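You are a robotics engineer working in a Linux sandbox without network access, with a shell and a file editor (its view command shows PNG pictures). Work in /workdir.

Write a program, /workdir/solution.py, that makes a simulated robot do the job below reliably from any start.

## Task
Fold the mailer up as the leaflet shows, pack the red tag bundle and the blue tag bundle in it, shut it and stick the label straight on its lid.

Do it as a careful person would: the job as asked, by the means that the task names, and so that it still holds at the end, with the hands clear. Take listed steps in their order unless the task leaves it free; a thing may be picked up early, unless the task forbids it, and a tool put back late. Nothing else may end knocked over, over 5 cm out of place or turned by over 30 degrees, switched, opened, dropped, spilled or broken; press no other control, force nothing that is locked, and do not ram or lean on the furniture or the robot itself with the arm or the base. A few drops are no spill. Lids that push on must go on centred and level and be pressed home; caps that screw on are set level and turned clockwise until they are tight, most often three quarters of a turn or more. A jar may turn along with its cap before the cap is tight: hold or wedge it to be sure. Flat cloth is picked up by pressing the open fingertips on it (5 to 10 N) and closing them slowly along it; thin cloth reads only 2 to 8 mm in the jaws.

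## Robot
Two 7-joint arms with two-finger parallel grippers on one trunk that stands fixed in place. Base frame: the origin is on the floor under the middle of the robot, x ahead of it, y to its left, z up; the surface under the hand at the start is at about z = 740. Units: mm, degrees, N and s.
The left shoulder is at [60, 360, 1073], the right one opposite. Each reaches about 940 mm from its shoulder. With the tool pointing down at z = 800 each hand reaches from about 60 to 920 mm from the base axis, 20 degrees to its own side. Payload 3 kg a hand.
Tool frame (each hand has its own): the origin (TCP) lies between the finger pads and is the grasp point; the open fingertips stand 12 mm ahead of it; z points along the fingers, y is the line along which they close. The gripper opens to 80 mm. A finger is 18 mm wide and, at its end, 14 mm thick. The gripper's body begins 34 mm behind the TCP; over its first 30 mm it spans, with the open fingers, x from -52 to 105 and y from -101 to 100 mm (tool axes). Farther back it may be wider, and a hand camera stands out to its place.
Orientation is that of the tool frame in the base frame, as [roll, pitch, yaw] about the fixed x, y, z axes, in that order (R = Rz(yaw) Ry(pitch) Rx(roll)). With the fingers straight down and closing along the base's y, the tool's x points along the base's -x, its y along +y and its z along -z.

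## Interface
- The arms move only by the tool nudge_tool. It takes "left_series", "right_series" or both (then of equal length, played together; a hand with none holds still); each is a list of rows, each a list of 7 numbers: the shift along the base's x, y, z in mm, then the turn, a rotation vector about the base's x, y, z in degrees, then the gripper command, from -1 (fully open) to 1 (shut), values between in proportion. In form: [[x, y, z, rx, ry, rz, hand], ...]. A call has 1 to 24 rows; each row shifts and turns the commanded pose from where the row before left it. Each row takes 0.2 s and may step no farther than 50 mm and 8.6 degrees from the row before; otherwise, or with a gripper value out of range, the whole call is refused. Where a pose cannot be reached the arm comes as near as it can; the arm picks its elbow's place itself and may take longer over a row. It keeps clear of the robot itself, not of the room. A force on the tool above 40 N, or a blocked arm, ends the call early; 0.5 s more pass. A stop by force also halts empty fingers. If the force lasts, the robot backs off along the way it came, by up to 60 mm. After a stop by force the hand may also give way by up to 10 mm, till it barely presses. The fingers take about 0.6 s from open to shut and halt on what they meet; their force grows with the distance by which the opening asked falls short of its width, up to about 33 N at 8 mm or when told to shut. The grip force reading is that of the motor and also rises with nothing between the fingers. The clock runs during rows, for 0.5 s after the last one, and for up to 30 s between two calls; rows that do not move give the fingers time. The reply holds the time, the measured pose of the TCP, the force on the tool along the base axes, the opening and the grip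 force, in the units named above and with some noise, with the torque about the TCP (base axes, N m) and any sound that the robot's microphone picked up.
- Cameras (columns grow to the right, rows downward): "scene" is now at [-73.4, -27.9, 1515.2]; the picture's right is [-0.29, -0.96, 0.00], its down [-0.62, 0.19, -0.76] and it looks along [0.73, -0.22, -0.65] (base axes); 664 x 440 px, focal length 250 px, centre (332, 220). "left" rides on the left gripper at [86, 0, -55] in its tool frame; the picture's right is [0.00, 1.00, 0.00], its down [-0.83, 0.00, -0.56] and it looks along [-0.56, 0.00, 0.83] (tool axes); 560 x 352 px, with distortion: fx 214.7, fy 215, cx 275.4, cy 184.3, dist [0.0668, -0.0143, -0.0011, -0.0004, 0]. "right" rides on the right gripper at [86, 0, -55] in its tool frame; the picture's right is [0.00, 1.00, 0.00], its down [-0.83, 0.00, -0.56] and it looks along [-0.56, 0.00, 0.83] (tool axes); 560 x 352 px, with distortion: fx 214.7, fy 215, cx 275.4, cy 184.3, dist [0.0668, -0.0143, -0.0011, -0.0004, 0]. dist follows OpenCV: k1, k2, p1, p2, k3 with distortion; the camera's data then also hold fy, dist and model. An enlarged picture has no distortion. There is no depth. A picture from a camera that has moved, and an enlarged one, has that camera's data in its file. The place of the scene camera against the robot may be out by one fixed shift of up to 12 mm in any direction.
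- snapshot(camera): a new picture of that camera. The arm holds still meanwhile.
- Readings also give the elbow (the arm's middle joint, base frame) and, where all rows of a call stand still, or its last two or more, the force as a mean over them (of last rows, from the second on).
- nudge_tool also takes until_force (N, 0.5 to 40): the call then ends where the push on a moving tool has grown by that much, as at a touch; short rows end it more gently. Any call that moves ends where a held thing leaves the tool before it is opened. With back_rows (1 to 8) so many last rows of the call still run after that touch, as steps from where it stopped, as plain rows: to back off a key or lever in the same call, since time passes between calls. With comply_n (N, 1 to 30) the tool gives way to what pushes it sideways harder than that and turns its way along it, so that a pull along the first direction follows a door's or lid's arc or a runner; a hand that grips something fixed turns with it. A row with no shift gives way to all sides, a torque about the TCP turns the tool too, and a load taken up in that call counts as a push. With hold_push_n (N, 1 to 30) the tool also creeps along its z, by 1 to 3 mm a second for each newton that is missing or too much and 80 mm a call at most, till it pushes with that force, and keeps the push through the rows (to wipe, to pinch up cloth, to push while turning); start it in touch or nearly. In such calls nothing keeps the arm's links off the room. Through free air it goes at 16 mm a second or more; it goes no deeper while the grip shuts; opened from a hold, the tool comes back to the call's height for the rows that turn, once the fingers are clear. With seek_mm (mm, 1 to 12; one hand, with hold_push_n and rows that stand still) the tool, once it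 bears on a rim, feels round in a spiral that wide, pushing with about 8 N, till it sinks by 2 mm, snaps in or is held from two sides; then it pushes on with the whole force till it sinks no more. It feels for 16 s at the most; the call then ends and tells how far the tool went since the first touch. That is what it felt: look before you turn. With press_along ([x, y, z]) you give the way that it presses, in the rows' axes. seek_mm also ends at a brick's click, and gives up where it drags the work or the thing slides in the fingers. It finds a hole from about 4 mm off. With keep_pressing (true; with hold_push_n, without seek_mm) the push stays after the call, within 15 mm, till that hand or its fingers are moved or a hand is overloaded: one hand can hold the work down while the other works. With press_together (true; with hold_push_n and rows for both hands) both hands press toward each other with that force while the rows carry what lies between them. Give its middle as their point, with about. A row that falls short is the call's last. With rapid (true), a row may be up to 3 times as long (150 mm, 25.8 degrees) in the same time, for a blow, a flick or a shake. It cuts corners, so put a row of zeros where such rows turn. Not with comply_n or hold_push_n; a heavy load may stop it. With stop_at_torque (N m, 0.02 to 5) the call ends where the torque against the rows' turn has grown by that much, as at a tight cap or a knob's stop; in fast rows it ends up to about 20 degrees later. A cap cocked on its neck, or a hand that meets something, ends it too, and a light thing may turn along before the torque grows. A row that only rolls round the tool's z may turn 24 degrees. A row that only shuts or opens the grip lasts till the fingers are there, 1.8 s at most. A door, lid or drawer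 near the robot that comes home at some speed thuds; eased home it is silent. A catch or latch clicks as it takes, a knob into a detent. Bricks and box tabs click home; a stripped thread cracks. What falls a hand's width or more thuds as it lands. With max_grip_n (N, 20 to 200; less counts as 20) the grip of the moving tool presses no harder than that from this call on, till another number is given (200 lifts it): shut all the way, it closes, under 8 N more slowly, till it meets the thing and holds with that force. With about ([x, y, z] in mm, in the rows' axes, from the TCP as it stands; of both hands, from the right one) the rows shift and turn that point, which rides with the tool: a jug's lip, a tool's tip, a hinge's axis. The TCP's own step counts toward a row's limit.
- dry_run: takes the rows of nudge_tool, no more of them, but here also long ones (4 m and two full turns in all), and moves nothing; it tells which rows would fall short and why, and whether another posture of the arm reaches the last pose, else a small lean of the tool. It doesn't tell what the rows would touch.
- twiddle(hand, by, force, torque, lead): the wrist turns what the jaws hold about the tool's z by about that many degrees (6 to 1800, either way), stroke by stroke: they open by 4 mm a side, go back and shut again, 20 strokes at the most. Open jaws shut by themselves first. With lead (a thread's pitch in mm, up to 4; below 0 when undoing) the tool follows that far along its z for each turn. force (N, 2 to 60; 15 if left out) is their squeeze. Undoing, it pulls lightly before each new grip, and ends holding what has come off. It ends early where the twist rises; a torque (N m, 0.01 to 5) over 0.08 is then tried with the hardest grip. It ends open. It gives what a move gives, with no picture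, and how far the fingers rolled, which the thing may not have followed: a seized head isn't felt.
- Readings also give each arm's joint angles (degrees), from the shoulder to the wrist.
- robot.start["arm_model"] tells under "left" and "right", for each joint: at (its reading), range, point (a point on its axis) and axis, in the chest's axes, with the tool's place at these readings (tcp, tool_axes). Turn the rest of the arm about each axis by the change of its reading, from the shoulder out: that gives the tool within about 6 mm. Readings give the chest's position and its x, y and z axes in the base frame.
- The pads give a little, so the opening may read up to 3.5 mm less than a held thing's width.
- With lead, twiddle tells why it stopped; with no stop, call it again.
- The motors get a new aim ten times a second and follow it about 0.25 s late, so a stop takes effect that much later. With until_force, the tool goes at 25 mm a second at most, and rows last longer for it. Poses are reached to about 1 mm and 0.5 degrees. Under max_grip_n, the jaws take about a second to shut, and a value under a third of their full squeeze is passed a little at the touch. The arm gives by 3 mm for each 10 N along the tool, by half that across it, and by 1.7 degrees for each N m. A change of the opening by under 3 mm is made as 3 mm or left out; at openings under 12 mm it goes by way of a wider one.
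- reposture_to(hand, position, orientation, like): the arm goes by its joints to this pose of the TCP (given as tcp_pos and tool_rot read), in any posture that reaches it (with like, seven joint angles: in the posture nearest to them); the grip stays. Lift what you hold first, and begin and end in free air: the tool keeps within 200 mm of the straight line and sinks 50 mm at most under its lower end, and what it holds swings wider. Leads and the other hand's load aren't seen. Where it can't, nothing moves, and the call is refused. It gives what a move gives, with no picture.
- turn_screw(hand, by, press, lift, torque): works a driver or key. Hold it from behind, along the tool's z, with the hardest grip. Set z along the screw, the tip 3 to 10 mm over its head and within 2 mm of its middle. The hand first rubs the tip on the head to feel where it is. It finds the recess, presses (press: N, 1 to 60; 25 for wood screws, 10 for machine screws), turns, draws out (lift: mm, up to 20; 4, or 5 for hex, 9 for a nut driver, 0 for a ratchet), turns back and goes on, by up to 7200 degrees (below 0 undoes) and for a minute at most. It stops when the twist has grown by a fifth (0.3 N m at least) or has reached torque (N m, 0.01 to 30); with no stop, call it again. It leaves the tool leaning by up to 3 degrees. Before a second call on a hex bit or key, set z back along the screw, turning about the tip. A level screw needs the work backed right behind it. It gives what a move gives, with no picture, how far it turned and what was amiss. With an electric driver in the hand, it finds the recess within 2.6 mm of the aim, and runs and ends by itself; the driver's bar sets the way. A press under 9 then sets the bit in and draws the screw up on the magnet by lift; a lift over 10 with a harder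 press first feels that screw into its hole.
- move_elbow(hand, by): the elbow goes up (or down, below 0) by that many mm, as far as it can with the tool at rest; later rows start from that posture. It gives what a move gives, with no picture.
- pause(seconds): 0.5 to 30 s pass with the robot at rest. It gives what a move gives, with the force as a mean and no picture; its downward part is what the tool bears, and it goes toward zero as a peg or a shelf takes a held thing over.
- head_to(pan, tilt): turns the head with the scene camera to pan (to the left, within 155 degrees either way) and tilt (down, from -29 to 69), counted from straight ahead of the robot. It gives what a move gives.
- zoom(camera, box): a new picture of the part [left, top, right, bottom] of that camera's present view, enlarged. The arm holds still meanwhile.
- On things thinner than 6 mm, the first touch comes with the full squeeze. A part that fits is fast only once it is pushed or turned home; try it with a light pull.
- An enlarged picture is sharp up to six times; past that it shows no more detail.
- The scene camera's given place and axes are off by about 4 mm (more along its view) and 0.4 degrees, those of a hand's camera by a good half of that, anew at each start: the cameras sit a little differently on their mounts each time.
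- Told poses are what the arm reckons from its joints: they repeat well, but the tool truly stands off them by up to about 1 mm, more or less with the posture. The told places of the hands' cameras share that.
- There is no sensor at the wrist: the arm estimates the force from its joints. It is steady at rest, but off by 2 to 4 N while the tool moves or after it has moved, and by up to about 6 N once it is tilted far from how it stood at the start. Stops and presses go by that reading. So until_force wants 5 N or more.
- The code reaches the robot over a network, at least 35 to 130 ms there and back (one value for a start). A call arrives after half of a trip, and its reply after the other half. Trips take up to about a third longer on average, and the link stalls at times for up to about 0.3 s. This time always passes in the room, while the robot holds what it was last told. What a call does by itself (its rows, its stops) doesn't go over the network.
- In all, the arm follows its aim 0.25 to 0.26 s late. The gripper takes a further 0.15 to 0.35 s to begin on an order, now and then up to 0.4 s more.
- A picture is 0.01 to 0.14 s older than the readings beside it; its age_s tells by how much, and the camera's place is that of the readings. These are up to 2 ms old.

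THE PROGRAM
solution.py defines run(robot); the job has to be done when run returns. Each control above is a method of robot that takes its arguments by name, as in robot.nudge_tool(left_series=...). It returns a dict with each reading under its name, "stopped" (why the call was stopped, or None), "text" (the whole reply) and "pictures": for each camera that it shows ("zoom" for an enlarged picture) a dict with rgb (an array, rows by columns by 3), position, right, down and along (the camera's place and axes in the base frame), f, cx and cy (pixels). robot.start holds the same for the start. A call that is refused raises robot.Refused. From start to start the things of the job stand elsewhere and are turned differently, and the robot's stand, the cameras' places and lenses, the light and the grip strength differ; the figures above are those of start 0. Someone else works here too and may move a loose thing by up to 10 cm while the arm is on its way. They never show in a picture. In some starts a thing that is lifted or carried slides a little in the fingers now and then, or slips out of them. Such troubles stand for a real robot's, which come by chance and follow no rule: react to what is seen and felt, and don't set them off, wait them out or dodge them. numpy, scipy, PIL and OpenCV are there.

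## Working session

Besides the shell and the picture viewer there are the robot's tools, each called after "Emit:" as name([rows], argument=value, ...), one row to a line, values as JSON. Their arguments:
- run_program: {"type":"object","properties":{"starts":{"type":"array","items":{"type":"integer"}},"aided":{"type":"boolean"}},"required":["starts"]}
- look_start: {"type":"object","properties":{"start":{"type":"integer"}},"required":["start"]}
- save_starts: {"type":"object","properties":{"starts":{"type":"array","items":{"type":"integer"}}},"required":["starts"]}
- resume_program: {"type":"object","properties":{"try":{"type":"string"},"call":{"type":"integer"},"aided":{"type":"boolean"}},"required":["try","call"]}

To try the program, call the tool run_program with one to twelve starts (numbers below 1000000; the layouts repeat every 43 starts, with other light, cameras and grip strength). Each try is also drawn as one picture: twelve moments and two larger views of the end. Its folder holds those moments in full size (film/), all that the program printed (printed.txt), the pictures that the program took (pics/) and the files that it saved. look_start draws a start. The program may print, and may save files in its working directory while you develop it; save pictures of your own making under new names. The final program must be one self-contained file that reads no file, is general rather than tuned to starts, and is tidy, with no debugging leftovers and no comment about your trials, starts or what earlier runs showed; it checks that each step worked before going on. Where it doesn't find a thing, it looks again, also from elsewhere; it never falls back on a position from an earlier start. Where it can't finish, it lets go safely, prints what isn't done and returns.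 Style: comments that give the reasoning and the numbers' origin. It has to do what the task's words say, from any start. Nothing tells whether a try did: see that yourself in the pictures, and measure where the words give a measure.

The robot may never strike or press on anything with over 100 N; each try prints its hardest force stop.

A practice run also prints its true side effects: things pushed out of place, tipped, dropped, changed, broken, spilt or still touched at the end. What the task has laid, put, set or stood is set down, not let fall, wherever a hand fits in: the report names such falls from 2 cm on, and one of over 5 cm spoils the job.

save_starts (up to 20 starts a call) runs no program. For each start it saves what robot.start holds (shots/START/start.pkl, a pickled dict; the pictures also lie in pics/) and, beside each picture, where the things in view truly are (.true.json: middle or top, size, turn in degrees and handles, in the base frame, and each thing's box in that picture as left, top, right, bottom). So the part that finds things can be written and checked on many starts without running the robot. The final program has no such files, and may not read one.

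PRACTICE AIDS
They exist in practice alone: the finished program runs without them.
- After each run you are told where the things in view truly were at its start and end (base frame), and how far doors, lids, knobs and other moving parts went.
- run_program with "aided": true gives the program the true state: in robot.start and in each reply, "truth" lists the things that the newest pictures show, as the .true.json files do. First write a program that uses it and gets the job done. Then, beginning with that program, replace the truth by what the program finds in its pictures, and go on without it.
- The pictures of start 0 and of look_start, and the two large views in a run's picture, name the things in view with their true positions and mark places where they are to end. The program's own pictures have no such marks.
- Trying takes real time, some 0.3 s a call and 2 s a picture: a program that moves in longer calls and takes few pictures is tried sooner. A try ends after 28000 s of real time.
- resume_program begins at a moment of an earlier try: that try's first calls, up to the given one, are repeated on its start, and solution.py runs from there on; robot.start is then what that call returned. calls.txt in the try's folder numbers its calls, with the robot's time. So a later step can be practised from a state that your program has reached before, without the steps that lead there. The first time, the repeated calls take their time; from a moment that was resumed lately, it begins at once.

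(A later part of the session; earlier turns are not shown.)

```bash
cd /workdir; cat src/d_robot.py; cat dev/hook.py; cat dev/b.sh
```

```text
# ------------------------------------------------------------------ moving

HANDS = ('left', 'right')
TIP = 12.4          # fingertips ahead of the TCP
PALM = 34.0         # the gripper's body behind the TCP
FINGER = 14.0       # a fingertip's thickness
ELBOW_ROOM = 420.0  # a wall may stand 570 mm to the side, and the elbow takes up 120 mm
SHOULDER = {'left': np.array([60, 360, 1073.]), 'right': np.array([60, -360, 1073.])}
# Joint angles that lead reposture_to into the wanted posture. The arms are mirror images, so one set serves
# both. All such sets come from the arm model, chosen to keep the joints off their limits.
AT_REST = (-12, -10, 0, 140, 0, 50, -12)
AT_TUCK = (21, 15, 2, 124, 38, 26, -82)
AT_ANCHOR = (-5, 46, 29, 105, 35, 40, -119)


class Pose:
    """Place of the TCP, the tool's axes as columns, and the opening in mm."""

    def __init__(self, place, axes, opening):
        self.place, self.axes, self.opening = np.asarray(place, float), axes, opening

    def shifted(self, shift):
        return Pose(self.place + shift, self.axes, self.opening)

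    def raised(self, height):
        return self.shifted(Z * height)

    def backed(self, distance):
        return self.shifted(-self.axes[:, 2] * distance)

    def opened(self, opening):
        return Pose(self.place, self.axes, opening)

    def turned(self, point, axis, deg):
        rotation = turn(axis, deg)
        return Pose(point + rotation @ (self.place - point), rotation @ self.axes, self.opening)


def tool_axes(pointing, camera):
    """The fingers point along `pointing`, and the hand's camera stands out toward `camera`."""
    z = pointing / np.linalg.norm(pointing)
    x = camera - z * (camera @ z)
    x /= np.linalg.norm(x)
    return np.column_stack([x, np.cross(z, x), z])


def downward(camera, toward=X, lean=0.0):
    """Tool axes pointing down, with the wrist leaning by `lean` degrees `toward` a level direction."""
    return turn(np.cross(Z, toward), lean) @ tool_axes(-Z, camera)


def at_rest(hand, height):
    """Beside the place where the mailer is folded."""
    return Pose((470, 470 if hand == 'left' else -370, TABLE + height), downward(-X), 80)


def stretch(hand, pose):
    """Shoulder to wrist, from the arm model: the wrist is 207 behind the TCP and 88 aside; 719 is full stretch."""
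    wrist = pose.backed(207).place - SHOULDER[hand]
    along = wrist @ pose.axes[:, 2]
    return np.hypot(along, np.sqrt(wrist @ wrist - along ** 2) - 88)


class Section:
    """An upright plane across a crease, in which a hand folds: u runs along `way`, h up from `origin`.

    The jaws close in that plane. `roll` leans the wrist toward +u, `pitch` toward the camera's side.
    """

    def __init__(self, origin, way, camera):
        self.origin, self.way, self.camera = origin, way, camera

    def pose(self, u, h, roll, opening, across=0.0, ahead=0.0, pitch=0.0):
        """The point of the tool `across` toward +u and `ahead` of the TCP comes to (u, h)."""
        rolled = turn(np.cross(Z, self.way), roll)
        place = self.origin + self.way * u + Z * h - rolled @ (self.way * across - Z * ahead)
        return Pose(place, rolled @ downward(self.camera, self.camera, pitch), opening)

    def arc(self, radius, fold, *rest, **options):
        """The same for a point on a flap that lay toward -u and is folded up by `fold`."""
        return self.pose(-radius * cos(fold), HALF_CARD + radius * sin(fold), *rest, **options)


class Arms:
    """The robot's controls, with poses in place of rows."""

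    def __init__(self, robot):
        self.robot, self.reply, self.heard = robot, robot.start, ''
        self.aim = {hand: self.pose(hand) for hand in HANDS}
        self.model = robot.start.get('arm_model')
        self.mounts = {camera: np.zeros(6) for camera in (*HANDS, 'scene')}
        self.casts = {camera: [] for camera in self.mounts}

    def pose(self, hand):
        axes = Rotation.from_euler('xyz', self.reply[hand + '_tool_rot'], degrees=True).as_matrix()
        return Pose(self.reply[hand + '_tcp_pos'], axes, self.opening(hand))

    def opening(self, hand):
        return self.reply[hand + '_gripper_width']

    def sync(self, *hands):
        """Rows count from the robot's own aim, which drifts from ours; at rest in free air it is the pose."""
        for hand in hands:
            self.aim[hand] = self.pose(hand).opened(self.aim[hand].opening)

    def call(self, control, **arguments):
        self.reply = getattr(self.robot, control)(**arguments)
        self.heard += ''.join(line for line in self.reply['text'].splitlines() if 'heard' in line)
        return self.reply

    def split(self, ways, step, swing):
        """For each hand, its aim and the poses from there on, all hands in step."""
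        series = {hand: [self.aim[hand]] for hand in ways}
        for k in range(max(map(len, ways.values()))):
            legs = {hand: (series[hand][-1], way[min(k, len(way) - 1)]) for hand, way in ways.items()}
            count = max(1, *(math.ceil(max(np.linalg.norm(row[:3]) / step, np.linalg.norm(row[3:6]) / swing) - 1e-6)
                             for row in (self.row(*leg) for leg in legs.values())))
            for hand, (a, b) in legs.items():
                row = np.array(self.row(a, b))
                series[hand] += [Pose(a.place + row[:3] * t,
                                      Rotation.from_rotvec(np.radians(row[3:6]) * t).as_matrix() @ a.axes, b.opening)
                                 for t in np.arange(1, count + 1) / count]
        return series

    @staticmethod
    def row(a, b):
        rotation = np.degrees(Rotation.from_matrix(b.axes @ a.axes.T).as_rotvec())
        return [*map(float, b.place - a.place), *map(float, rotation), float(np.clip(1 - b.opening / 40, -1, 1))]

    def move(self, left=None, right=None, step=40.0, swing=8.0, check=lambda: None, **options):
        """Take one hand or both through a pose or a list of poses; `step` and `swing` limit each 0.2 s.

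        `check` is called at the start and after each stop, and raises Trouble if the move must not go on.
        """
        ways = {hand: way if isinstance(way, list) else [way]
                for hand, way in zip(HANDS, (left, right)) if way is not None}
        jolts = 0
        for _ in range(8):
            check()
            series = self.split(ways, step, swing)
            for first in range(0, len(series[next(iter(ways))]) - 1, 24):
                part = {hand: poses[first:first + 25] for hand, poses in series.items()}
                reply = self.call('nudge_tool', **options, **{
                    hand + '_series': list(map(self.row, poses, poses[1:])) for hand, poses in part.items()})
                self.aim.update({hand: poses[-1] for hand, poses in part.items()})
                if reply['stopped'] or 'out of reach' in reply['text']:
                    break
            else:
                return
            # A stop takes the press off a hand that holds the work down, so that hand has to press anew.
            pressing = {hand: [self.aim[hand]] for hand in HANDS if hand not in ways
                        and np.linalg.norm(self.aim[hand].place - self.pose(hand).place) > 2.5}
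            self.sync(*HANDS)
            # A flap that slides off both fingers counts as a lost load, and card that catches for a moment as
            # an overload. Neither harms, so go on from the nearest row; the steps check their grips themselves.
            jolts += 'left the tool' not in reply['text']
            if jolts > 2 or not reply['stopped']:
                raise Trouble(f"the {' and '.join(ways)} hand stopped: {reply['stopped'] or 'out of reach'}")
            if 'blocked' in reply['stopped'] and reply['right_elbow'][1] < -ELBOW_ROOM:
                self.call('move_elbow', hand='right', by=40)        # raised, it comes in from the wall
            done = np.argmin(sum(np.linalg.norm([self.row(self.pose(hand), pose.opened(40)) for pose in poses], axis=1)
                                 for hand, poses in part.items()))
            ways = {hand: poses[first + done:] + poses[-1:] for hand, poses in series.items()} | pressing
        raise Trouble('the moves kept ending early')

    def go(self, hand, way, **options):
        self.move(**{hand: way}, **options)

    def grip(self, hand, opening, rows=4, **options):
        """Set the opening in place; the fingers take up to 0.6 s and start 0.15 to 0.75 s late."""
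        self.go(hand, [self.aim[hand].opened(opening)] * rows, **options)

    def feel(self, hand, pose):
        """Go straight toward a pose until the push has grown by 8 N, twice what the reading may be off."""
        poses = self.split({hand: [pose]}, max(5, np.linalg.norm(pose.place - self.aim[hand].place) / 24), 8)[hand]
        self.call('nudge_tool', until_force=8, **{hand + '_series': list(map(self.row, poses, poses[1:]))})
        self.sync(hand)

    def settle(self, hand, pose, **options):
        """Come to a pose in free air within a millimetre."""
        self.go(hand, [pose] * 2, **options)
        self.sync(hand)

    def swing_to(self, hand, pose, like):
        """Go by the joints, into the posture nearest to `like` (seven angles)."""
        # Where the robot finds no way, go by the resting place; a hand too near its shoulder goes outward first.
        stops = [at_rest(hand, height) for height in (290, 460)]
        stops += [self.pose(hand).shifted(shift) for shift in ((60, 0, 20), (60, 60, 40), (120, 60, 60))]
        if not (self.try_swing(hand, pose, like)
                or any(self.try_swing(hand, stop, AT_REST) and self.try_swing(hand, pose, like) for stop in stops)):
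            raise Trouble(f'the {hand} arm finds no way to its next place')

    def try_swing(self, hand, pose, like):
        # A swing that would dip by over 50 mm is refused, and one that ends higher dips less.
        orientation = Rotation.from_matrix(pose.axes).as_euler('xyz', degrees=True).tolist()
        for height in (0, 90, 200):
            try:
                reply = self.call('reposture_to', hand=hand, position=pose.raised(height).place.tolist(),
                                  orientation=orientation, like=list(map(float, like)))
            except self.robot.Refused:
                continue
            self.sync(hand)
            if reply['stopped']:
                raise Trouble(f"the {hand} arm stopped: {reply['stopped']}")
            if height:
                self.go(hand, pose.opened(self.aim[hand].opening))
            return True
        return False

    def roomy_posture(self, hand, pose):
        """Joint angles for a pose that points outward, with all joints off their ends and the elbow in."""
        model = self.model[hand]
        low, high = np.array(model['range'], float).T
        room = max(ELBOW_ROOM, abs(pose.place[1]) - 40) - 50       # the elbow drifts out as the hand goes down
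        low[5] = 10     # below this the hand folds against the forearm, and the wrist has to spin for the least move

        def misses(angles):
            tool = Pose(model['tcp'], np.transpose(model['tool_axes']), 0)
            for point, axis, angle in reversed(list(zip(model['point'], model['axis'], angles - model['at']))):
                tool = tool.turned(np.array(point), axis, angle)
            elbow = Pose(model['point'][3], np.eye(3), 0)
            for k in (2, 1, 0):
                elbow = elbow.turned(np.array(model['point'][k]), model['axis'][k], angles[k] - model['at'][k])
            # With the upper arm upright, joints 1 and 3 share an axis and could be wound against each other at no
            # cost; from there the least move would throw the elbow outward. So joint 3 is drawn toward zero.
            return np.r_[self.row(tool.shifted(self.reply['chest position']), pose)[:6],
                         15 / (np.minimum(angles - low, high - angles) + 3),
                         max(abs(elbow.place[1]) - room, 0) / 15, angles[2] / 150]

        fits = [optimize.least_squares(misses, (-q3, 15, q3, 140, -100, 45, 20), bounds=(low, high), max_nfev=40)
                for q3 in (-20, 40)]
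        return min(fits, key=lambda fit: fit.cost).x

    def wait(self, seconds):
        self.call('pause', seconds=seconds)

    def look(self, camera):
        return View(self.robot.snapshot(camera=camera)['pictures'][camera], self.mounts[camera], self.casts[camera])

    def zoom(self, view, centre, radius):
        """The scene camera's picture of that much round a point; `view` is a whole one from that camera."""
        middle = view.project(centre)
        half = min(radius * view.data['f'] / np.linalg.norm(centre - view.data['position']), view.width / 2 - 1)
        half = half * np.array([1, view.height / view.width])
        middle = np.clip(middle, half, (view.width - 1, view.height - 1) - half)
        box = [int(v) for v in (*(middle - half), *(middle + half))]
        return View(self.robot.zoom(camera='scene', box=box)['pictures']['zoom'], view.mount, self.casts['scene'])




# ---- development hook
from PIL import Image
import pickle, sys
np.set_printoptions(precision=1, suppress=True, linewidth=160)
VERBOSE = 1
Frame.__str__ = lambda self: f'({self.x:.1f}, {self.y:.1f}) turned {wrap(self.yaw):.1f}'
Arms.force = lambda self, hand: np.array(self.reply[hand + '_wrist_force'])
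import builtins
QUIET = True
def print(*a, loud=False, **k):
    with open('log.txt', 'a') as f: builtins.print(*a, file=f, **k)
    if loud or not QUIET: builtins.print(*a, **k)
def _short(n): return ''.join(w[0] for w in n.split()[1:]).upper()
def _abbr(n): return ''.join(w[0] for w in n.split()).upper()
class Spy:
    def __init__(s, r): s.r = r; s.T = {}; s.fresh = {}; s.start = r.start; s.Refused = r.Refused; s.n = 0; s.pic = None; s.npic = 0; s.elb = (0, 0)
    def __getattr__(s, name):
        def f(**k):
            try: r = getattr(s.r, name)(**k); s.n += 1
            except s.Refused as e: print('   refused', s.n, str(e)[:260]); raise
            if 'right_elbow' in r: s.elb = min(s.elb, (round(r['right_elbow'][1]), s.n))
            if name in ('snapshot', 'zoom'):
                s.fresh = {x['name']: x for x in r.get('truth', [])}; s.T.update(s.fresh); s.npic += 1
            odd = [l for l in r['text'].split('\n') if any(w in l for w in ('stopped in', 'heard', 'out of reach', 'short'))]
            if odd and VERBOSE:
                odd = ' / '.join(odd).replace('the force on the tool ', 'F ').replace('the commanded pose is now the measured one', '').replace('stopped in ', '')
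                print('   !%d' % s.n, odd[:330], *([np.round(r['right_elbow'])] if 'blocked' in odd else []), loud=not any(w in odd for w in ('click, click', 'left the tool', 'as much as was asked')))
            return r
        return f
def _err(f, t): return '%.1f,%.1f,%.1f' % (*(f.axes.T @ (np.array([*t['centre'][:2], TABLE]) - f.origin))[:2], wrap(t['yaw'] - f.yaw, 180))
def _folds(spy): return ' '.join('%s=%.0f' % (_short(n), x['now']) for n, x in sorted(spy.fresh.items()) if abs(x.get('now', 0)) > 2.5 and n.startswith('mailer'))
< truncated lines 283-295 >
...tag, job.box, 'd%.0f' % r, t and _err(job.box, t))
            elif n == 'calibrate': print(tag, t and _err(job.box, t), *job.arms.mounts.values())
            elif n == 'take_bundle': t = spy.T.get(a[0] + ' tag bundle'); print(' ', tag, t and _err(job.bundles[a[0]], t), 'w%.1f' % job.arms.opening('left'))
            else: print(tag, *(['q', np.round(job.arms.reply['right_joint angles'])] if n in ('crease_tuck', 'take_label') else [job.folds['lid']] if n == 'shut' else [(job.arms.pose(OTHER[a[0]]).place - holder(job.box, OTHER[a[0]]).place) @ job.box.axes] if n in ('ears', 'raise_side') else []), *(['elbow', spy.elb] if spy.elb[0] < -430 else [])); spy.elb = (0, 0)
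            pickle.dump({k: v for k, v in job.__dict__.items() if k in ('edge', 'leaflet', 'folds')} | dict(model=job.arms.model, box=(job.box.x, job.box.y, job.box.yaw), label=(job.label.x, job.label.y, job.label.yaw), bundles={c: (b.x, b.y, b.yaw) for c, b in job.bundles.items()}, mounts={k: v.tolist() for k, v in job.arms.mounts.items()}, aim={h: (p.place.tolist(), p.axes.tolist(), p.opening) for h, p in job.arms.aim.items()}), open('state_%03d_%s.pkl' % (spy.n, n), 'wb'))
            return r
        w.step = n; setattr(job, n, w)
    for n in 'survey take_bundle park_bundles follow_blank calibrate measure hook_front get_hold front_wall take_lid crease_front back_wall renew_hold regain_hold lift_flap ears raise_side roll_side lock_side change_sides wing wings bring_to_edge crease_tuck pack fill anchor put_back set_wings unmoved carry_box take_tuck shut find_label take_label sight_label bring_label stick_label smooth_label'.split(): wrapm(n)
    go = job.arms.go
    def g(hand, way, **k):
        if k.get('until_force') == 35: wallpeek(job, hand, 'TAB %s %.1f' % (hand[0], way[0].opening))
        go(hand, way, **k)
    job.arms.go = g
def draw_fit(r):
    v = r.views[0]; im = v.data['rgb'].copy()
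    for u in v.project(LABEL.place(LABEL.border, r.frame, r.folds)): cv2.circle(im, tuple(np.round(u).astype(int).tolist()), 0, (255, 0, 255), -1)
    return im
def restore(job, st):
    job.edge, job.leaflet, job.folds = st['edge'], st['leaflet'], st['folds']
    job.arms.model = st.get('model') or job.arms.model
    job.box, job.label = Frame(*st['box']), Frame(*st['label']); job.bundles = {c: Frame(*b) for c, b in st['bundles'].items()}
    job.arms.mounts = {k: np.array(v) for k, v in st['mounts'].items()}
    job.arms.aim = {h: Pose(p, np.array(a), o) for h, (p, a, o) in st['aim'].items()}
def run(robot):
    spy = Spy(robot); job = Job(spy); instrument(job, spy)
    try: MAIN(job)
    except Trouble as e:
        import traceback
        print('TROUBLE', spy.n, e, [(f.name, f.lineno) for f in traceback.extract_tb(e.__traceback__) if f.name not in ('w', 'run', 'MAIN', 'go', 'move')], loud=True)
        for h in HANDS: print(h, job.box and job.box.to_own(job.arms.pose(h).place), job.arms.force(h), job.arms.opening(h), np.round(job.arms.reply[h + '_joint angles']), loud=True)
        for c in ('scene', 'left', 'right'): Image.fromarray(spy.snapshot(camera=c)['pictures'][c]['rgb']).save('p_end_%s.png' % c); print(_folds(spy))
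def MAIN(job):
    for _, f, *a in job.plan(): f(*a)
    summary(job)
def summary(job):
    spy = job.arms.robot; Image.fromarray(job.arms.look('right').data['rgb']).save('p_final.png'); T = spy.T; lid = T['mailer lid']; b = Frame(*lid['centre'][:2], job.box.yaw)
    print('END lid', lid['now'], 'label', _err(b, T['label']), T['label']['foot_top_z'], loud=True)
def peek(job, name=None, cams=('right',), r=200, hs='lr'):
    a = job.arms; spy = a.robot; o = []
    for h in HANDS:
        if h[0] in hs: o.append('%s %s e%s F%s w%.1f' % (h[0], job.box.to_own(a.pose(h).place), (a.pose(h).place - a.aim[h].place) @ job.box.axes, a.force(h) @ job.box.axes, a.opening(h)))
    F = {}
    for c in cams:
        if c == 'scene':
            if job.whole_view is None: job.whole_view = a.look('scene')
            v = a.zoom(job.whole_view, job.box(0, 0, 60), r)
        else: v = a.look(c)
        F.update(spy.fresh)
        if name: Image.fromarray(v.data['rgb']).save('p_%s_%s.png' % (name, c[0]))
    spy.fresh = F; t = F.get('mailer')
    print('  >', name, *o, '\n      ', _folds(spy), t and '@%s t%.0f' % (_err(job.box, t), t['tilt']))
def trace(job, cams=('right',), hs='r', only=None):
    f = job.arms.move; n = [0]
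    def w(*a, **k):
        try: f(*a, **k)
        finally:
            n[0] += 1
            if only is None or n[0] in only: peek(job, 't%02d' % n[0], cams, hs=hs)
    job.arms.move = w
def go_on(job, first, last=None):
    plan = job.plan(); names = [(' '.join([getattr(f, 'step', f.__name__), *[x for x in a if isinstance(x, str)]])) for _, f, *a in plan]
    for _, f, *a in plan[names.index(first):last and names.index(last) + 1]: f(*a)
def trace_all(job, cams=('left', 'right'), hs='lr'):
    n = [0]
    for name in ('move', 'swing_to'):
        def w(*a, f=getattr(job.arms, name), name=name, **k):
            try: f(*a, **k)
            finally:
                n[0] += 1; peek(job, 't%02d%s' % (n[0], name[0]), cams, hs=hs)
        setattr(job.arms, name, w)
def wallpeek(job, hand, tag):
    a = job.arms; spy = a.robot; a.look(hand); T = spy.fresh; g = lambda n: T['mailer %s %s' % (hand, n)]['now']
    try: o, t, i = g('outer wall'), g('wall top'), g('inner wall'); x = 88.3 + 57 * cos(o) + 6.7 * cos(o + t) + 57 * cos(o + t + i); s = 'O%.1f T%.1f I%.1f tab%.1f' % (o, t, i, x) + ''.join(' %s%.1f' % (n[7], T[n]['now']) for n in ('mailer back wall', 'mailer front wall', 'mailer lid') if n in T)
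    except KeyError: s = '?'
    p = job.box.to_own(a.pose(hand).place); print(' ', tag, 'z%.1f e%.1f' % (p[2], (a.pose(hand).place - a.aim[hand].place)[2]), 'F', a.force(hand) @ job.box.axes, 'w%.1f' % a.opening(hand), s)
def upto_home(job, hand):
    class Stop(Exception): pass
    f = job.arms.move; n = [0]
    def w(*a, **k):
        f(*a, **k); n[0] += 1
        if n[0] == 5: raise Stop
    job.arms.move = w
    try: job.roll_side(hand)
    except Stop: job.arms.move = f
    s = SIDE[hand]; section = Section(job.box(WIDTH * s, -8), job.box.way(-s, 0), job.box.way(0, -1))
    return lambda z, roll, opening: section.pose(-HALF_CARD, z, roll, opening, -4.75, -34)
def lab(job, tag, save=True):
    a=job.arms; v=a.look('right'); t=a.robot.fresh.get('label'); p=a.pose('right')
    print('  L',tag,job.box.to_own(p.place),'F',a.force('right')@job.box.axes,'w%.1f'%a.opening('right'),*(t and (job.box.to_own(np.array(t['centre'])),round(t['yaw']-job.box.yaw,1),t.get('tilt'),t['foot_top_z']) or ()))
    if save: Image.fromarray(v.data['rgb']).save('p_%s.png'%tag)
def trace_label(job, first=0):
    f = job.arms.move; n = [0]
    def w(*a, **k):
        f(*a, **k); n[0] += 1
        if n[0] >= first: lab(job, 't%02d' % n[0])
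    job.arms.move = w
def displace(job, x, y, yaw, tell=False):
    arms, start, goal = job.arms, job.box, Frame(x, y, yaw); keep = arms.aim['right']
    g = lambda box, opening=0, height=44: wall_grip(box, 'right', opening, height, -36)
    Arms.move(arms, right=[g(start, 30, 230), g(start, 30, 90), g(start, 30)] + [g(start)] * 4)
    Arms.move(arms, right=[g(start.toward(goal, t)) for t in steps(0, 1, .1)])
    Arms.move(arms, right=[g(goal, 30)] * 3 + [g(goal, 30, 230), keep])
    if tell: job.box = goal
def folds_line(job, tag, keys=('RLW', 'LLW', 'L', 'TF')):
    a = job.arms; spy = a.robot
    if job.whole_view is None: job.whole_view = a.look('scene')
    F = {}
    for c in ('right', 'left'): a.look(c); F.update(spy.fresh)
    a.zoom(job.whole_view, job.box(0, 0, 60), 200); F.update(spy.fresh); spy.fresh = F; t = F.get('mailer')
    print('  >', tag, job.box.to_own(a.pose('left').place), *[x for x in _folds(spy).split() if x.split('=')[0] in keys], t and '@' + _err(job.box, t))
def trace_folds(job):
    f = job.arms.move; n = [0]
    def w(*a, **k):
        try: f(*a, **k)
        finally: n[0] += 1; folds_line(job, n[0])
    job.arms.move = w
def trace_rows(job, n=3):
    arms = job.arms; f = arms.call
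    def w(control, **k):
        if control != 'nudge_tool': return f(control, **k)
        keys = [x for x in k if x.endswith('_series')]
        for i in range(0, len(k[keys[0]]), n):
            r = f(control, **{**k, **{x: k[x][i:i + n] for x in keys}})
            print(' R', arms.robot.n, i, *['%s %s F%s' % (h[0], job.box.to_own(arms.pose(h).place).round(), (arms.force(h) @ job.box.axes).round()) for h in HANDS])
            if r['stopped']: break
        return r
    arms.call = w
def trace_elbow(job, hand='right'):
    f = job.arms.call
    def w(control, **k):
        r = f(control, **k)
        h = hand if hand != 'any' else k.get('hand') or ('left' if 'left_series' in k else 'right')
        if control != 'pause': print('  E', h[0], job.arms.robot.n, control[:5], np.round(r[h + '_elbow']), np.round(r[h + '_joint angles']), np.round(r[h + '_tcp_pos']))
        return r
    job.arms.call = w
def tip_test(job, hand='right', degs=(0, 1, 2, 4, 6.5)):
    arms, box, s, other = job.arms, job.box, SIDE[hand], OTHER[hand]; held = arms.aim[other]; spy = arms.robot
    for deg in degs:
        arms.go(other, [held.raised(.5).turned(box(-211 * s, 0), box.way(0, -s), deg)] * 2); r = arms.reply; arms.look(hand); T = spy.fresh
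        print(deg, 'g%.1f w%.1f' % (r[other + '_gripper_force'], r[other + '_gripper_width']), 'F', arms.force(other) @ box.axes, 'T', (np.array(r[other + '_torque']) @ box.axes * 100).round(), box.to_own(np.array(T['mailer']['centre'])), box.to_own(np.array(T['mailer %s inner wall' % hand]['centre'])))
def trace_wall(job, hand, first=4):
    f = job.arms.move; n = [0]
    def w(*a, **k):
        try: f(*a, **k)
        finally:
            n[0] += 1
            if n[0] >= first: wallpeek(job, hand, n[0])
    job.arms.move = w
def trace_label_rows(job, n=3):
    arms = job.arms; f = arms.call; c = [0]
    def w(control, **k):
        if control != 'nudge_tool' or 'right_series' not in k: return f(control, **k)
        for i in range(0, len(k['right_series']), n):
            r = f(control, **{**k, 'right_series': k['right_series'][i:i + n]}); c[0] += 1
            lab(job, 'r%02d' % c[0])
            if r['stopped']: break
        return r
    arms.call = w
def trace_take(job, n=2):
    arms = job.arms; f = arms.call; c = [0]; T0 = {}
    def w(control, **k):
        if control != 'nudge_tool' or 'right_series' not in k: return f(control, **k)
        for i in range(0, len(k['right_series']), n):
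            r = f(control, **{**k, 'right_series': k['right_series'][i:i + n]}); c[0] += 1
            v = arms.look('right'); t = arms.robot.fresh.get('label'); p = arms.pose('right'); L = job.label
            print('  T', c[0], L.to_own(p.place), 'F', arms.force('right') @ L.axes, 'w%.1f' % arms.opening('right'), *(t and (L.to_own(np.array(t['centre'])), round(t['yaw'] - L.yaw), t.get('tilt'), t['foot_top_z'], t.get('size')) or ()))
            Image.fromarray(v.data['rgb']).save('p_k%02d.png' % c[0])
            if r['stopped']: break
        return r
    arms.call = w
def lab_now(job, tag):
    arms = job.arms; v = arms.look('right'); t = arms.robot.fresh.get('label'); p = arms.pose('right'); L = job.label
    print('  T', tag, L.to_own(p.place), 'F', arms.force('right') @ L.axes, 'w%.1f' % arms.opening('right'), *(t and (L.to_own(np.array(t['centre'])), round(t['yaw'] - L.yaw), t.get('tilt'), t['foot_top_z'], t.get('size')) or ()), np.round(arms.reply['right_joint angles']), np.round(arms.reply['right_elbow']), loud=True)
    Image.fromarray(v.data['rgb']).save('p_%s.png' % tag)
def lay_back(job, dy, dx=0, dyaw=0):
    global LID_TOP
    keep, LID_TOP = LID_TOP, FEEDER_HEIGHT; f = job.bring_label
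    job.bring_label = lambda: (Frame(*job.label(dx, dy)[:2], job.label.yaw + dyaw), 35, LABEL_PITCH, 0)
    job.stick_label(); LID_TOP = keep; job.bring_label = f
def trace_q(job):
    f = job.arms.move
    def w(*a, **k):
        try: f(*a, **k)
        finally:
            if job.arms.aim['right'].place[2] < TABLE + 16: print('Q', *[np.round(job.arms.reply[h + '_joint angles']).astype(int).tolist() for h in HANDS], loud=True)
    job.arms.move = w
def trace_calls(job):
    arms = job.arms; f = arms.call; c = [0]
    def w(control, **k):
        r = f(control, **k); c[0] += 1; lab(job, 'c%02d' % c[0]); return r
    arms.call = w
def as_540(job):
    job.arms.aim = {h: job.arms.pose(h) for h in HANDS}; job.arms.aim['right'].opening = 0
    job.box = Frame(589.7, -50.5, -109.0); held = Frame(4.16, -.06, -.85)
    x, y, _ = held.to_own(Z * TABLE - Y * 42.5)
    goal = Frame(*job.label_place()(x, 0)[:2], job.box.yaw); pitch, deeper = LABEL_PITCH - wrap(held.yaw), y + 42.5
    roll = np.interp(pitch, (-70, -45), (48, 58))
    print('over', label_slope(goal, LID_TOP + 30, 32, roll, pitch, deeper).place - job.arms.aim['right'].place)
    job.bring_label = lambda: (goal, roll, pitch, deeper)
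def trace_lift(job, hand, n=3, only=(4,)):
    arms = job.arms; f = arms.call; c = [0]
    def w(control, **k):
        if control != 'nudge_tool' or len(k) > 1 or len(k.get(hand + '_series', ())) != 15: return f(control, **k)
        for i in range(0, 15, n):
            r = f(control, **{hand + '_series': k[hand + '_series'][i:i + n]}); c[0] += 1; peek(job, 'r%02d' % c[0], (hand,), hs=hand[0])
        return r
    arms.call = w
def inject_slips(job):
    arms = job.arms; move, lift = arms.move, job.lift_flap; done = set(); live = []; seed = int(abs(job.arms.reply['left_tcp_pos'][0]) * 10)
    def l(hand):
        live[:] = [] if hand in done else [hand, 0]; done.add(hand)
        try: lift(hand)
        finally: live[:] = []
    def m(*a, **k):
        if live:
            live[1] += 1
            if live[1] == 2 + (seed + len(done)) % 2:
                other = OTHER[live[0]]; print('DROP', live, loud=True); live[:] = []
                move(**{other: [arms.aim[other].opened(16)] * 6 + [arms.aim[other].opened(0)] * 5}); peek(job, 'drop' + other[0], ('left', 'right'))
        move(*a, **k)
    job.lift_flap, arms.move = l, m
#!/bin/bash
# b.sh                      : src + hook
# b.sh RUN CALL "code"      : resume with the state saved at that call
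cd /workdir; cat src/[a-y]_*.py dev/hook.py > solution.py
if [ -n "$1" ]; then python3 - "$@" <<'P'
import sys,glob,pickle
f=sorted(glob.glob(f'/workdir/runs/{sys.argv[1]}*/state_{int(sys.argv[2]):03d}_*.pkl'))[-1]; st=pickle.load(open(f,'rb'))
import numpy as np
def plain(x):
    if isinstance(x,dict): return {k:plain(v) for k,v in x.items()}
    if isinstance(x,(list,tuple)): return [plain(v) for v in x]
    return 1e9 if x==np.inf else float(x)
open('/workdir/solution.py','a').write('QUIET=False\ndef MAIN(job):\n    restore(job,%r)\n    job.arms.robot.n=%s\n'%(plain(st),sys.argv[2])+''.join('    '+l+'\n' for l in sys.argv[3].split('\n')))
P
fi
python3 -m py_compile solution.py
```

```bash
cd /workdir; for d in runs/242_*; do echo "== $d"; grep -n -A14 DROP $d/log.txt | cut -c1-260; done; sed -n 25,45p dev/hook.py | cut -c1-400
```

```text
== runs/242_start543
33:DROP ['right', 2]
34-  > dropl l [-85.8  47.1 227.1] e[ 1.  -0.3 -0.3] F[-0.4  0.2 -1. ] w0.0 r [196.3  -0.2  41.5] e[ 0.1 -0.2 -0.8] F[-0.   1.4 -2.3] w75.8 
35-       FW=87 RBE=80 RFE=87 TF=-3 @-6.3,-2.0,4.7 t0
36-  177 measure r err 2.5,-1.4,0.1 n262 b0.00 RO~0 L~1 | BW=78 FW=87 LFE=-32 RBE=80 RFE=87 TF=-3
37-178 put_back
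38-  180 measure r err 4.3,-1.6,0.0 n219 b0.00 RO~1 L~11 | BW=78 FW=87 RBE=80 RFE=87 TF=-3
39-  183 unmoved l True
40-  189 measure r err 2.3,-1.0,-0.3 n249 b0.00  | BW=66 FW=87 LFE=-32 L=27 RBE=80 RFE=87 TF=-3
41-190 put_back
42-  193 unmoved l True
43-194 take_tuck l
44-  196 measure r err 4.5,-1.5,0.3 n181 b0.00  | BW=69 L=33 RBE=80 RFE=87 TF=-7
45-196 regain_hold r
46-203 lift_flap r
47-  205 measure r err 9.3,-1.2,0.5 n96 b0.00 RO~49 | BW=68 L=32 RBE=80 RFE=87 ROW=47
== runs/242_start546
26:DROP ['right', 2]
27-  > dropl l [-87.8  50.  227.3] e[ 1.2 -0.   0.3] F[-0.   1.8  1.2] w0.0 r [196.1  -0.7  41.9] e[-0.1 -0.7 -0.4] F[ 0.6  1.3 -3.9] w75.7 
28-       FW=86 RBE=80 RFE=86 @-9.3,-0.4,4.0 t0
29-  170 measure r err 0.2,-1.8,-0.3 n286 b0.00 RO~1 L~-1 | BW=78 FW=86 LFE=-30 RBE=80 RFE=86
30-171 put_back
31-  173 measure r err 3.0,-2.0,-0.4 n261 b0.00 RO~0 L~-1 | BW=78 FW=86 RBE=80 RFE=86
32-  176 unmoved l True
33-  182 measure r err 0.5,-1.5,0.3 n225 b0.00  | BW=73 FW=86 LFE=-30 RBE=80 RFE=86
34-183 put_back
35-  186 unmoved l True
36-  192 measure r err 0.5,-1.7,0.4 n320 b0.00  | BW=73 FW=86 LFE=-30 RBE=80 RFE=86
37-193 put_back
38-  196 unmoved l True
39-  202 measure r err 0.6,-1.5,0.3 n334 b0.00  | BW=72 FW=86 LFE=-30 RBE=80 RFE=86
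40-203 put_back
== runs/242_start548
30:DROP ['right', 3]
31-  > dropl l [-88.6  54.5 227.4] e[0.4 0.1 0.4] F[ 3.6 -0.8 -2.2] w0.0 r [152.4   0.5  42.3] e[0.2 0.5 0. ] F[ 2.2 -0.4 -0.1] w76.0 
32-       BW=78 FW=86 RBE=82 RFE=84 ROW=3 @-8.8,-8.6,4.9 t3
33-TROUBLE 168 the mailer is not as it should be by now [('go_on', 1985), ('raise_side', 1432), ('regain_hold', 1421), ('put_back', 1514), ('look_down', 853), ('measure', 835)]
34-left [-424.4   99.   289.7] [ 0.7 -1.9  0.3] 40.0 [-18. -18.   2. 145.   1.  54. -16.]
35-right [  0.3   0.8 260.4] [ 0.9 -1.2 -0.7] 80.0 [ 20.  25.  21.  96. -10.  60.  16.]
36-BW=77 FW=86 LFE=-36 RBE=82 RFE=84
37-BW=77 FW=86 LFE=-36 RBE=82 RFE=84
38-BW=77 FW=86 LFE=-36 RBE=82 RFE=84
== runs/242_start550
24:DROP ['right', 3]
25-  > dropl l [-87.3  51.3 228. ] e[ 0.4 -0.5  0.8] F[0.2 0.8 0.4] w0.0 r [152.6  -0.6  41.9] e[ 0.4 -0.6 -0.4] F[-0.2 -1.2 -0.7] w75.8 
26-       BW=78 FW=86 RBE=81 RFE=84 ROW=3 @-9.5,-12.2,5.7 t3
27-TROUBLE 138 the mailer is not as it should be by now [('go_on', 1985), ('raise_side', 1432), ('regain_hold', 1421), ('put_back', 1514), ('look_down', 853), ('measure', 835)]
28-left [-334.3   45.1  290.2] [1.  0.  1.3] 40.0 [-15. -18.   0. 145.   0.  53. -15.]
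29-right [ -0.4   1.1 260.5] [0.1 0.7 0.1] 79.7 [ 29.  41.  23.  71. -16.  71.  24.]
30-BW=74 FW=87 LFE=-36 RBE=81 RFE=84
31-BW=74 FW=87 LFE=-36 RBE=81 RFE=84
32-BW=74 FW=87 LFE=-36 RBE=81 RFE=84
== runs/242_start555
22:DROP ['right', 3]
23-  > dropl l [-86.6  52.4 228. ] e[-0.5 -0.3  0.5] F[-1.5 -0.7  2.3] w0.0 r [152.4  -0.6  42.7] e[ 0.2 -0.6  0.4] F[3.1 0.7 1.4] w75.6 
24-       BW=78 FW=84 RBE=81 RFE=82 ROW=3 @-6.7,-10.6,5.3 t3
25-  129 measure r err -9.5,-65.8,-0.2 n43 b0.09 RO~3 L~-2 | BW=70 FW=84 LFE=-29 RBE=81 RFE=82
26-130 put_back
27-TROUBLE 132 the mailer is not as it should be by now [('go_on', 1985), ('raise_side', 1432), ('regain_hold', 1422), ('inspect_side', 1331), ('measure', 835)]
28-left [-440.1   49.2  289.9] [-1.1 -0.5  0.1] 39.9 [-16. -18.   1. 145.   1.  54. -16.]
29-right [179.2   0.1 150.3] [0.6 0.  1.8] 55.6 [  2.  47.  27.  80. -23.  59. -87.]
30-BW=70 FW=84 RBE=81 RFE=82
31-BW=70 FW=84 RBE=81 RFE=82
32-BW=70 FW=84 RBE=81 RFE=82
                s.fresh = {x['name']: x for x in r.get('truth', [])}; s.T.update(s.fresh); s.npic += 1
            odd = [l for l in r['text'].split('\n') if any(w in l for w in ('stopped in', 'heard', 'out of reach', 'short'))]
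            if odd and VERBOSE:
                odd = ' / '.join(odd).replace('the force on the tool ', 'F ').replace('the commanded pose is now the measured one', '').replace('stopped in ', '')
                print('   !%d' % s.n, odd[:330], *([np.round(r['right_elbow'])] if 'blocked' in odd else []), loud=not any(w in odd for w in ('click, click', 'left the tool', 'as much as was asked')))
            return r
        return f
def _err(f, t): return '%.1f,%.1f,%.1f' % (*(f.axes.T @ (np.array([*t['centre'][:2], TABLE]) - f.origin))[:2], wrap(t['yaw'] - f.yaw, 180))
def _folds(spy): return ' '.join('%s=%.0f' % (_short(n), x['now']) for n, x in sorted(spy.fresh.items()) if abs(x.get('now', 0)) > 2.5 and n.startswith('mailer'))
def instrument(job, spy):
    def wrapm(n):
        f = getattr(job, n)
        def w(*a, **k):
            r = f(*a, **k); t = spy.T.get('mailer'); tag = '%d %s%s' % (spy.n, n, ' ' + a[0][0] if a and isinstance(a[0], str) else '')
            if n == 'survey':
                print(tag, 'edge %.0f leaf %.0f' % (job.edge, job.leaflet), *[k[0] + ':' + _err(fr, spy.T[k]) for k, fr in (('mailer', job.box), ('label', job.label), ('red tag bundle', job.bundles['red']), ('blue tag bundle', job.bundles['blue'])) if k in spy.T])
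            elif n == 'measure':
                print(' ', tag, 'err', t and _err(job.box, t), 'n%d b%.2f' % (r.support, r.bare), ' '.join('%s~%.0f' % (_abbr(k), job.folds[k.replace('_', ' ')]) for k in [x.replace('_', ' ') for x in k]), '|', _folds(spy))
            elif n == 'find_label': print(' ', tag, _err(job.label, spy.T['label']))
            elif n == 'sight_label': print(' ', tag, r.frame, 'n%d' % r.support, np.round(job.arms.reply['right_joint angles']), np.round(job.arms.reply['right_elbow'])); Image.fromarray(draw_fit(r)).save('p_sight.png')
            elif n == 'unmoved': print(' ', tag, r)
```

```bash
cd /workdir; cat src/f_finish.py | sed -n 215,286p; ls runs/241_start548; cat runs/241_start548/printed.txt; grep -n "" runs/241_start548/calls.txt | tail -32 | cut -c1-220
```

```text
        bends = ((38, 9), (19 + steep / 2, 5), (steep, 2), (steep, -1))
        arms.go('right', [slope(0, angle) for angle in steps(40, 20, 3)]
                + [end(fold, min(90 - fold, most), 0, z) for fold, z in bends], step=3, swing=4)
        # The glue holds on the pad about as well as on the lid. So the hand stands up until the free fingertip
        # holds the label down, and only then does the other finger draw away.
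        rising = lambda t: end(steep + (28 - steep) * t, 90 - steep + (steep - 95.5) * t, 40, 0, 1 - t)
        arms.go('right', [end(steep, 90 - steep, opening, -.5) for opening in inching(0, 40)]
                + [rising(t) for t in steps(0, 1, .1)])
        holding = arms.aim['right']
        away = holding.axes[:, 1] * np.sign(holding.axes[:, 1] @ goal.way(0, -1))
        arms.go('right', [holding.shifted(away * (opening - 40) / 2).opened(opening)
                          for opening in (*steps(40, 70, 3), 70, 70)])
        arms.go('right', [arms.aim['right'].raised(z) for z in (10, 25, 55, 85)])

    def smooth_label(self):
        """Press the label on at six places, with about 10 N each."""
        arms = self.arms
        above = lambda: self.over_flap('right', 170).shifted(self.box.way(-80, 0))
        arms.swing_to('right', above(), AT_REST)       # the elbow comes in from the wall
        arms.wait(.5)
        self.measure('right')
        place = self.label_place()
        press = lambda x, z, opening: Pose(place(x, 0, LID_TOP + z + TIP), downward(place.way(1, 0)), opening)
        for x, opening in ((-15, 50), (15, 50), (15, 0), (-15, 0)):
            arms.settle('right', press(x, 12, opening))
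            arms.go('right', [press(x, -5, opening)] * 3 + [press(x, 12, opening)], step=3)
        arms.go('right', [above()] * 2)
        view, place = self.measure('right').views[0], self.label_place()
        self.rest('right')
        # The label has 10 mm to spare before it would stand out over the lid's front or back edge.
        fit = max((fit_label(view, Frame(*place(0, y)[:2], place.yaw), LID_TOP) for y in (0, -16, 16)),
                  key=lambda fit: fit.support)
        if fit.support < 20 or abs(place.to_own(fit.frame.origin)[1]) > 10 or fit.frame.gap(place, 50) > 15:
            raise Trouble('the label does not lie straight in its place')

    def let_go(self):
        """Set down a bundle that is still held, then open both hands and lift them clear."""
        arms = self.arms
        failures = (Trouble, arms.robot.Refused)
        arms.sync(*HANDS)
        with contextlib.suppress(*failures):
            if self.holds_bundle():
                arms.feel('left', arms.aim['left'].raised(TABLE + TIP + 5 - arms.aim['left'].place[2]))
        for hand in HANDS:
            with contextlib.suppress(*failures):
                held = arms.aim[hand].opened(min(arms.opening(hand) + 20, 80))
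                clear = held.backed(40)
                arms.go(hand, [held] * 4 + [clear, clear.raised(max(TABLE + 260 - clear.place[2], 0))], step=20)

    def plan(self):
        """The steps in the leaflet's order, each with the part of the job that it belongs to."""
        side = lambda hand: [(f'the {hand} wall', step, hand)
                             for step in (self.ears, self.raise_side, self.roll_side, self.lock_side)]
        front = (self.get_hold, self.front_wall, self.take_lid, self.crease_front)
        return [('finding the things', self.survey), ('making room', self.park_bundles),
                *[('the front wall', step) for step in front],
                ('the back wall', self.back_wall), *side('right'), ('the left wall', self.change_sides), *side('left'),
                ("the lid's wings", self.wings), ('the tuck flap', self.crease_tuck),
                ('packing the bundles', self.fill), ('shutting the lid', self.shut),
                *[('the label', step) for step in (self.take_label, self.stick_label, self.smooth_label)]]


def run(robot):
    job = Job(robot)
    plan = job.plan()
    for done, (_, step, *arguments) in enumerate(plan):
        try:
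            step(*arguments)
        except (Trouble, robot.Refused) as trouble:
            job.let_go()
            print(f"Stopped: {trouble}. Not done: {', '.join(dict.fromkeys(part for part, *_ in plan[done:]))}.")
            return
calls.txt
film
film.png
pics
printed.txt
solution.py
Stopped: the right hand has not got the tuck flap. Not done: the left wall, the lid's wings, the tuck flap, packing the bundles, shutting the lid, the label.
201:201 379.5 s snapshot
202:202 381.3 s reposture_to
203:203 382.5 s nudge_tool
204:204 382.6 s snapshot
205:205 386.3 s nudge_tool
206:206 388.5 s nudge_tool
207:207 388.6 s snapshot
208:208 391.0 s reposture_to
209:209 392.2 s nudge_tool
210:210 393.4 s nudge_tool
211:211 398.8 s nudge_tool
212:212 400.0 s nudge_tool
213:213 404.6 s pause
214:214 407.6 s nudge_tool
215:215 412.1 s nudge_tool
216:216 414.2 s nudge_tool
217:217 418.8 s nudge_tool
218:218 421.6 s nudge_tool
219:219 425.3 s pause
220:220 428.3 s nudge_tool
221:221 431.5 s nudge_tool
222:222 431.6 s snapshot
223:223 434.3 s reposture_to
224:224 435.9 s nudge_tool
225:225 437.7 s nudge_tool
226:226 438.2 s nudge_tool
227:227 440.8 s nudge_tool
228:228 444.4 s nudge_tool
229:229 448.0 s pause
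230:230 450.0 s nudge_tool
231:231 453.4 s nudge_tool
232:232 456.1 s nudge_tool
```

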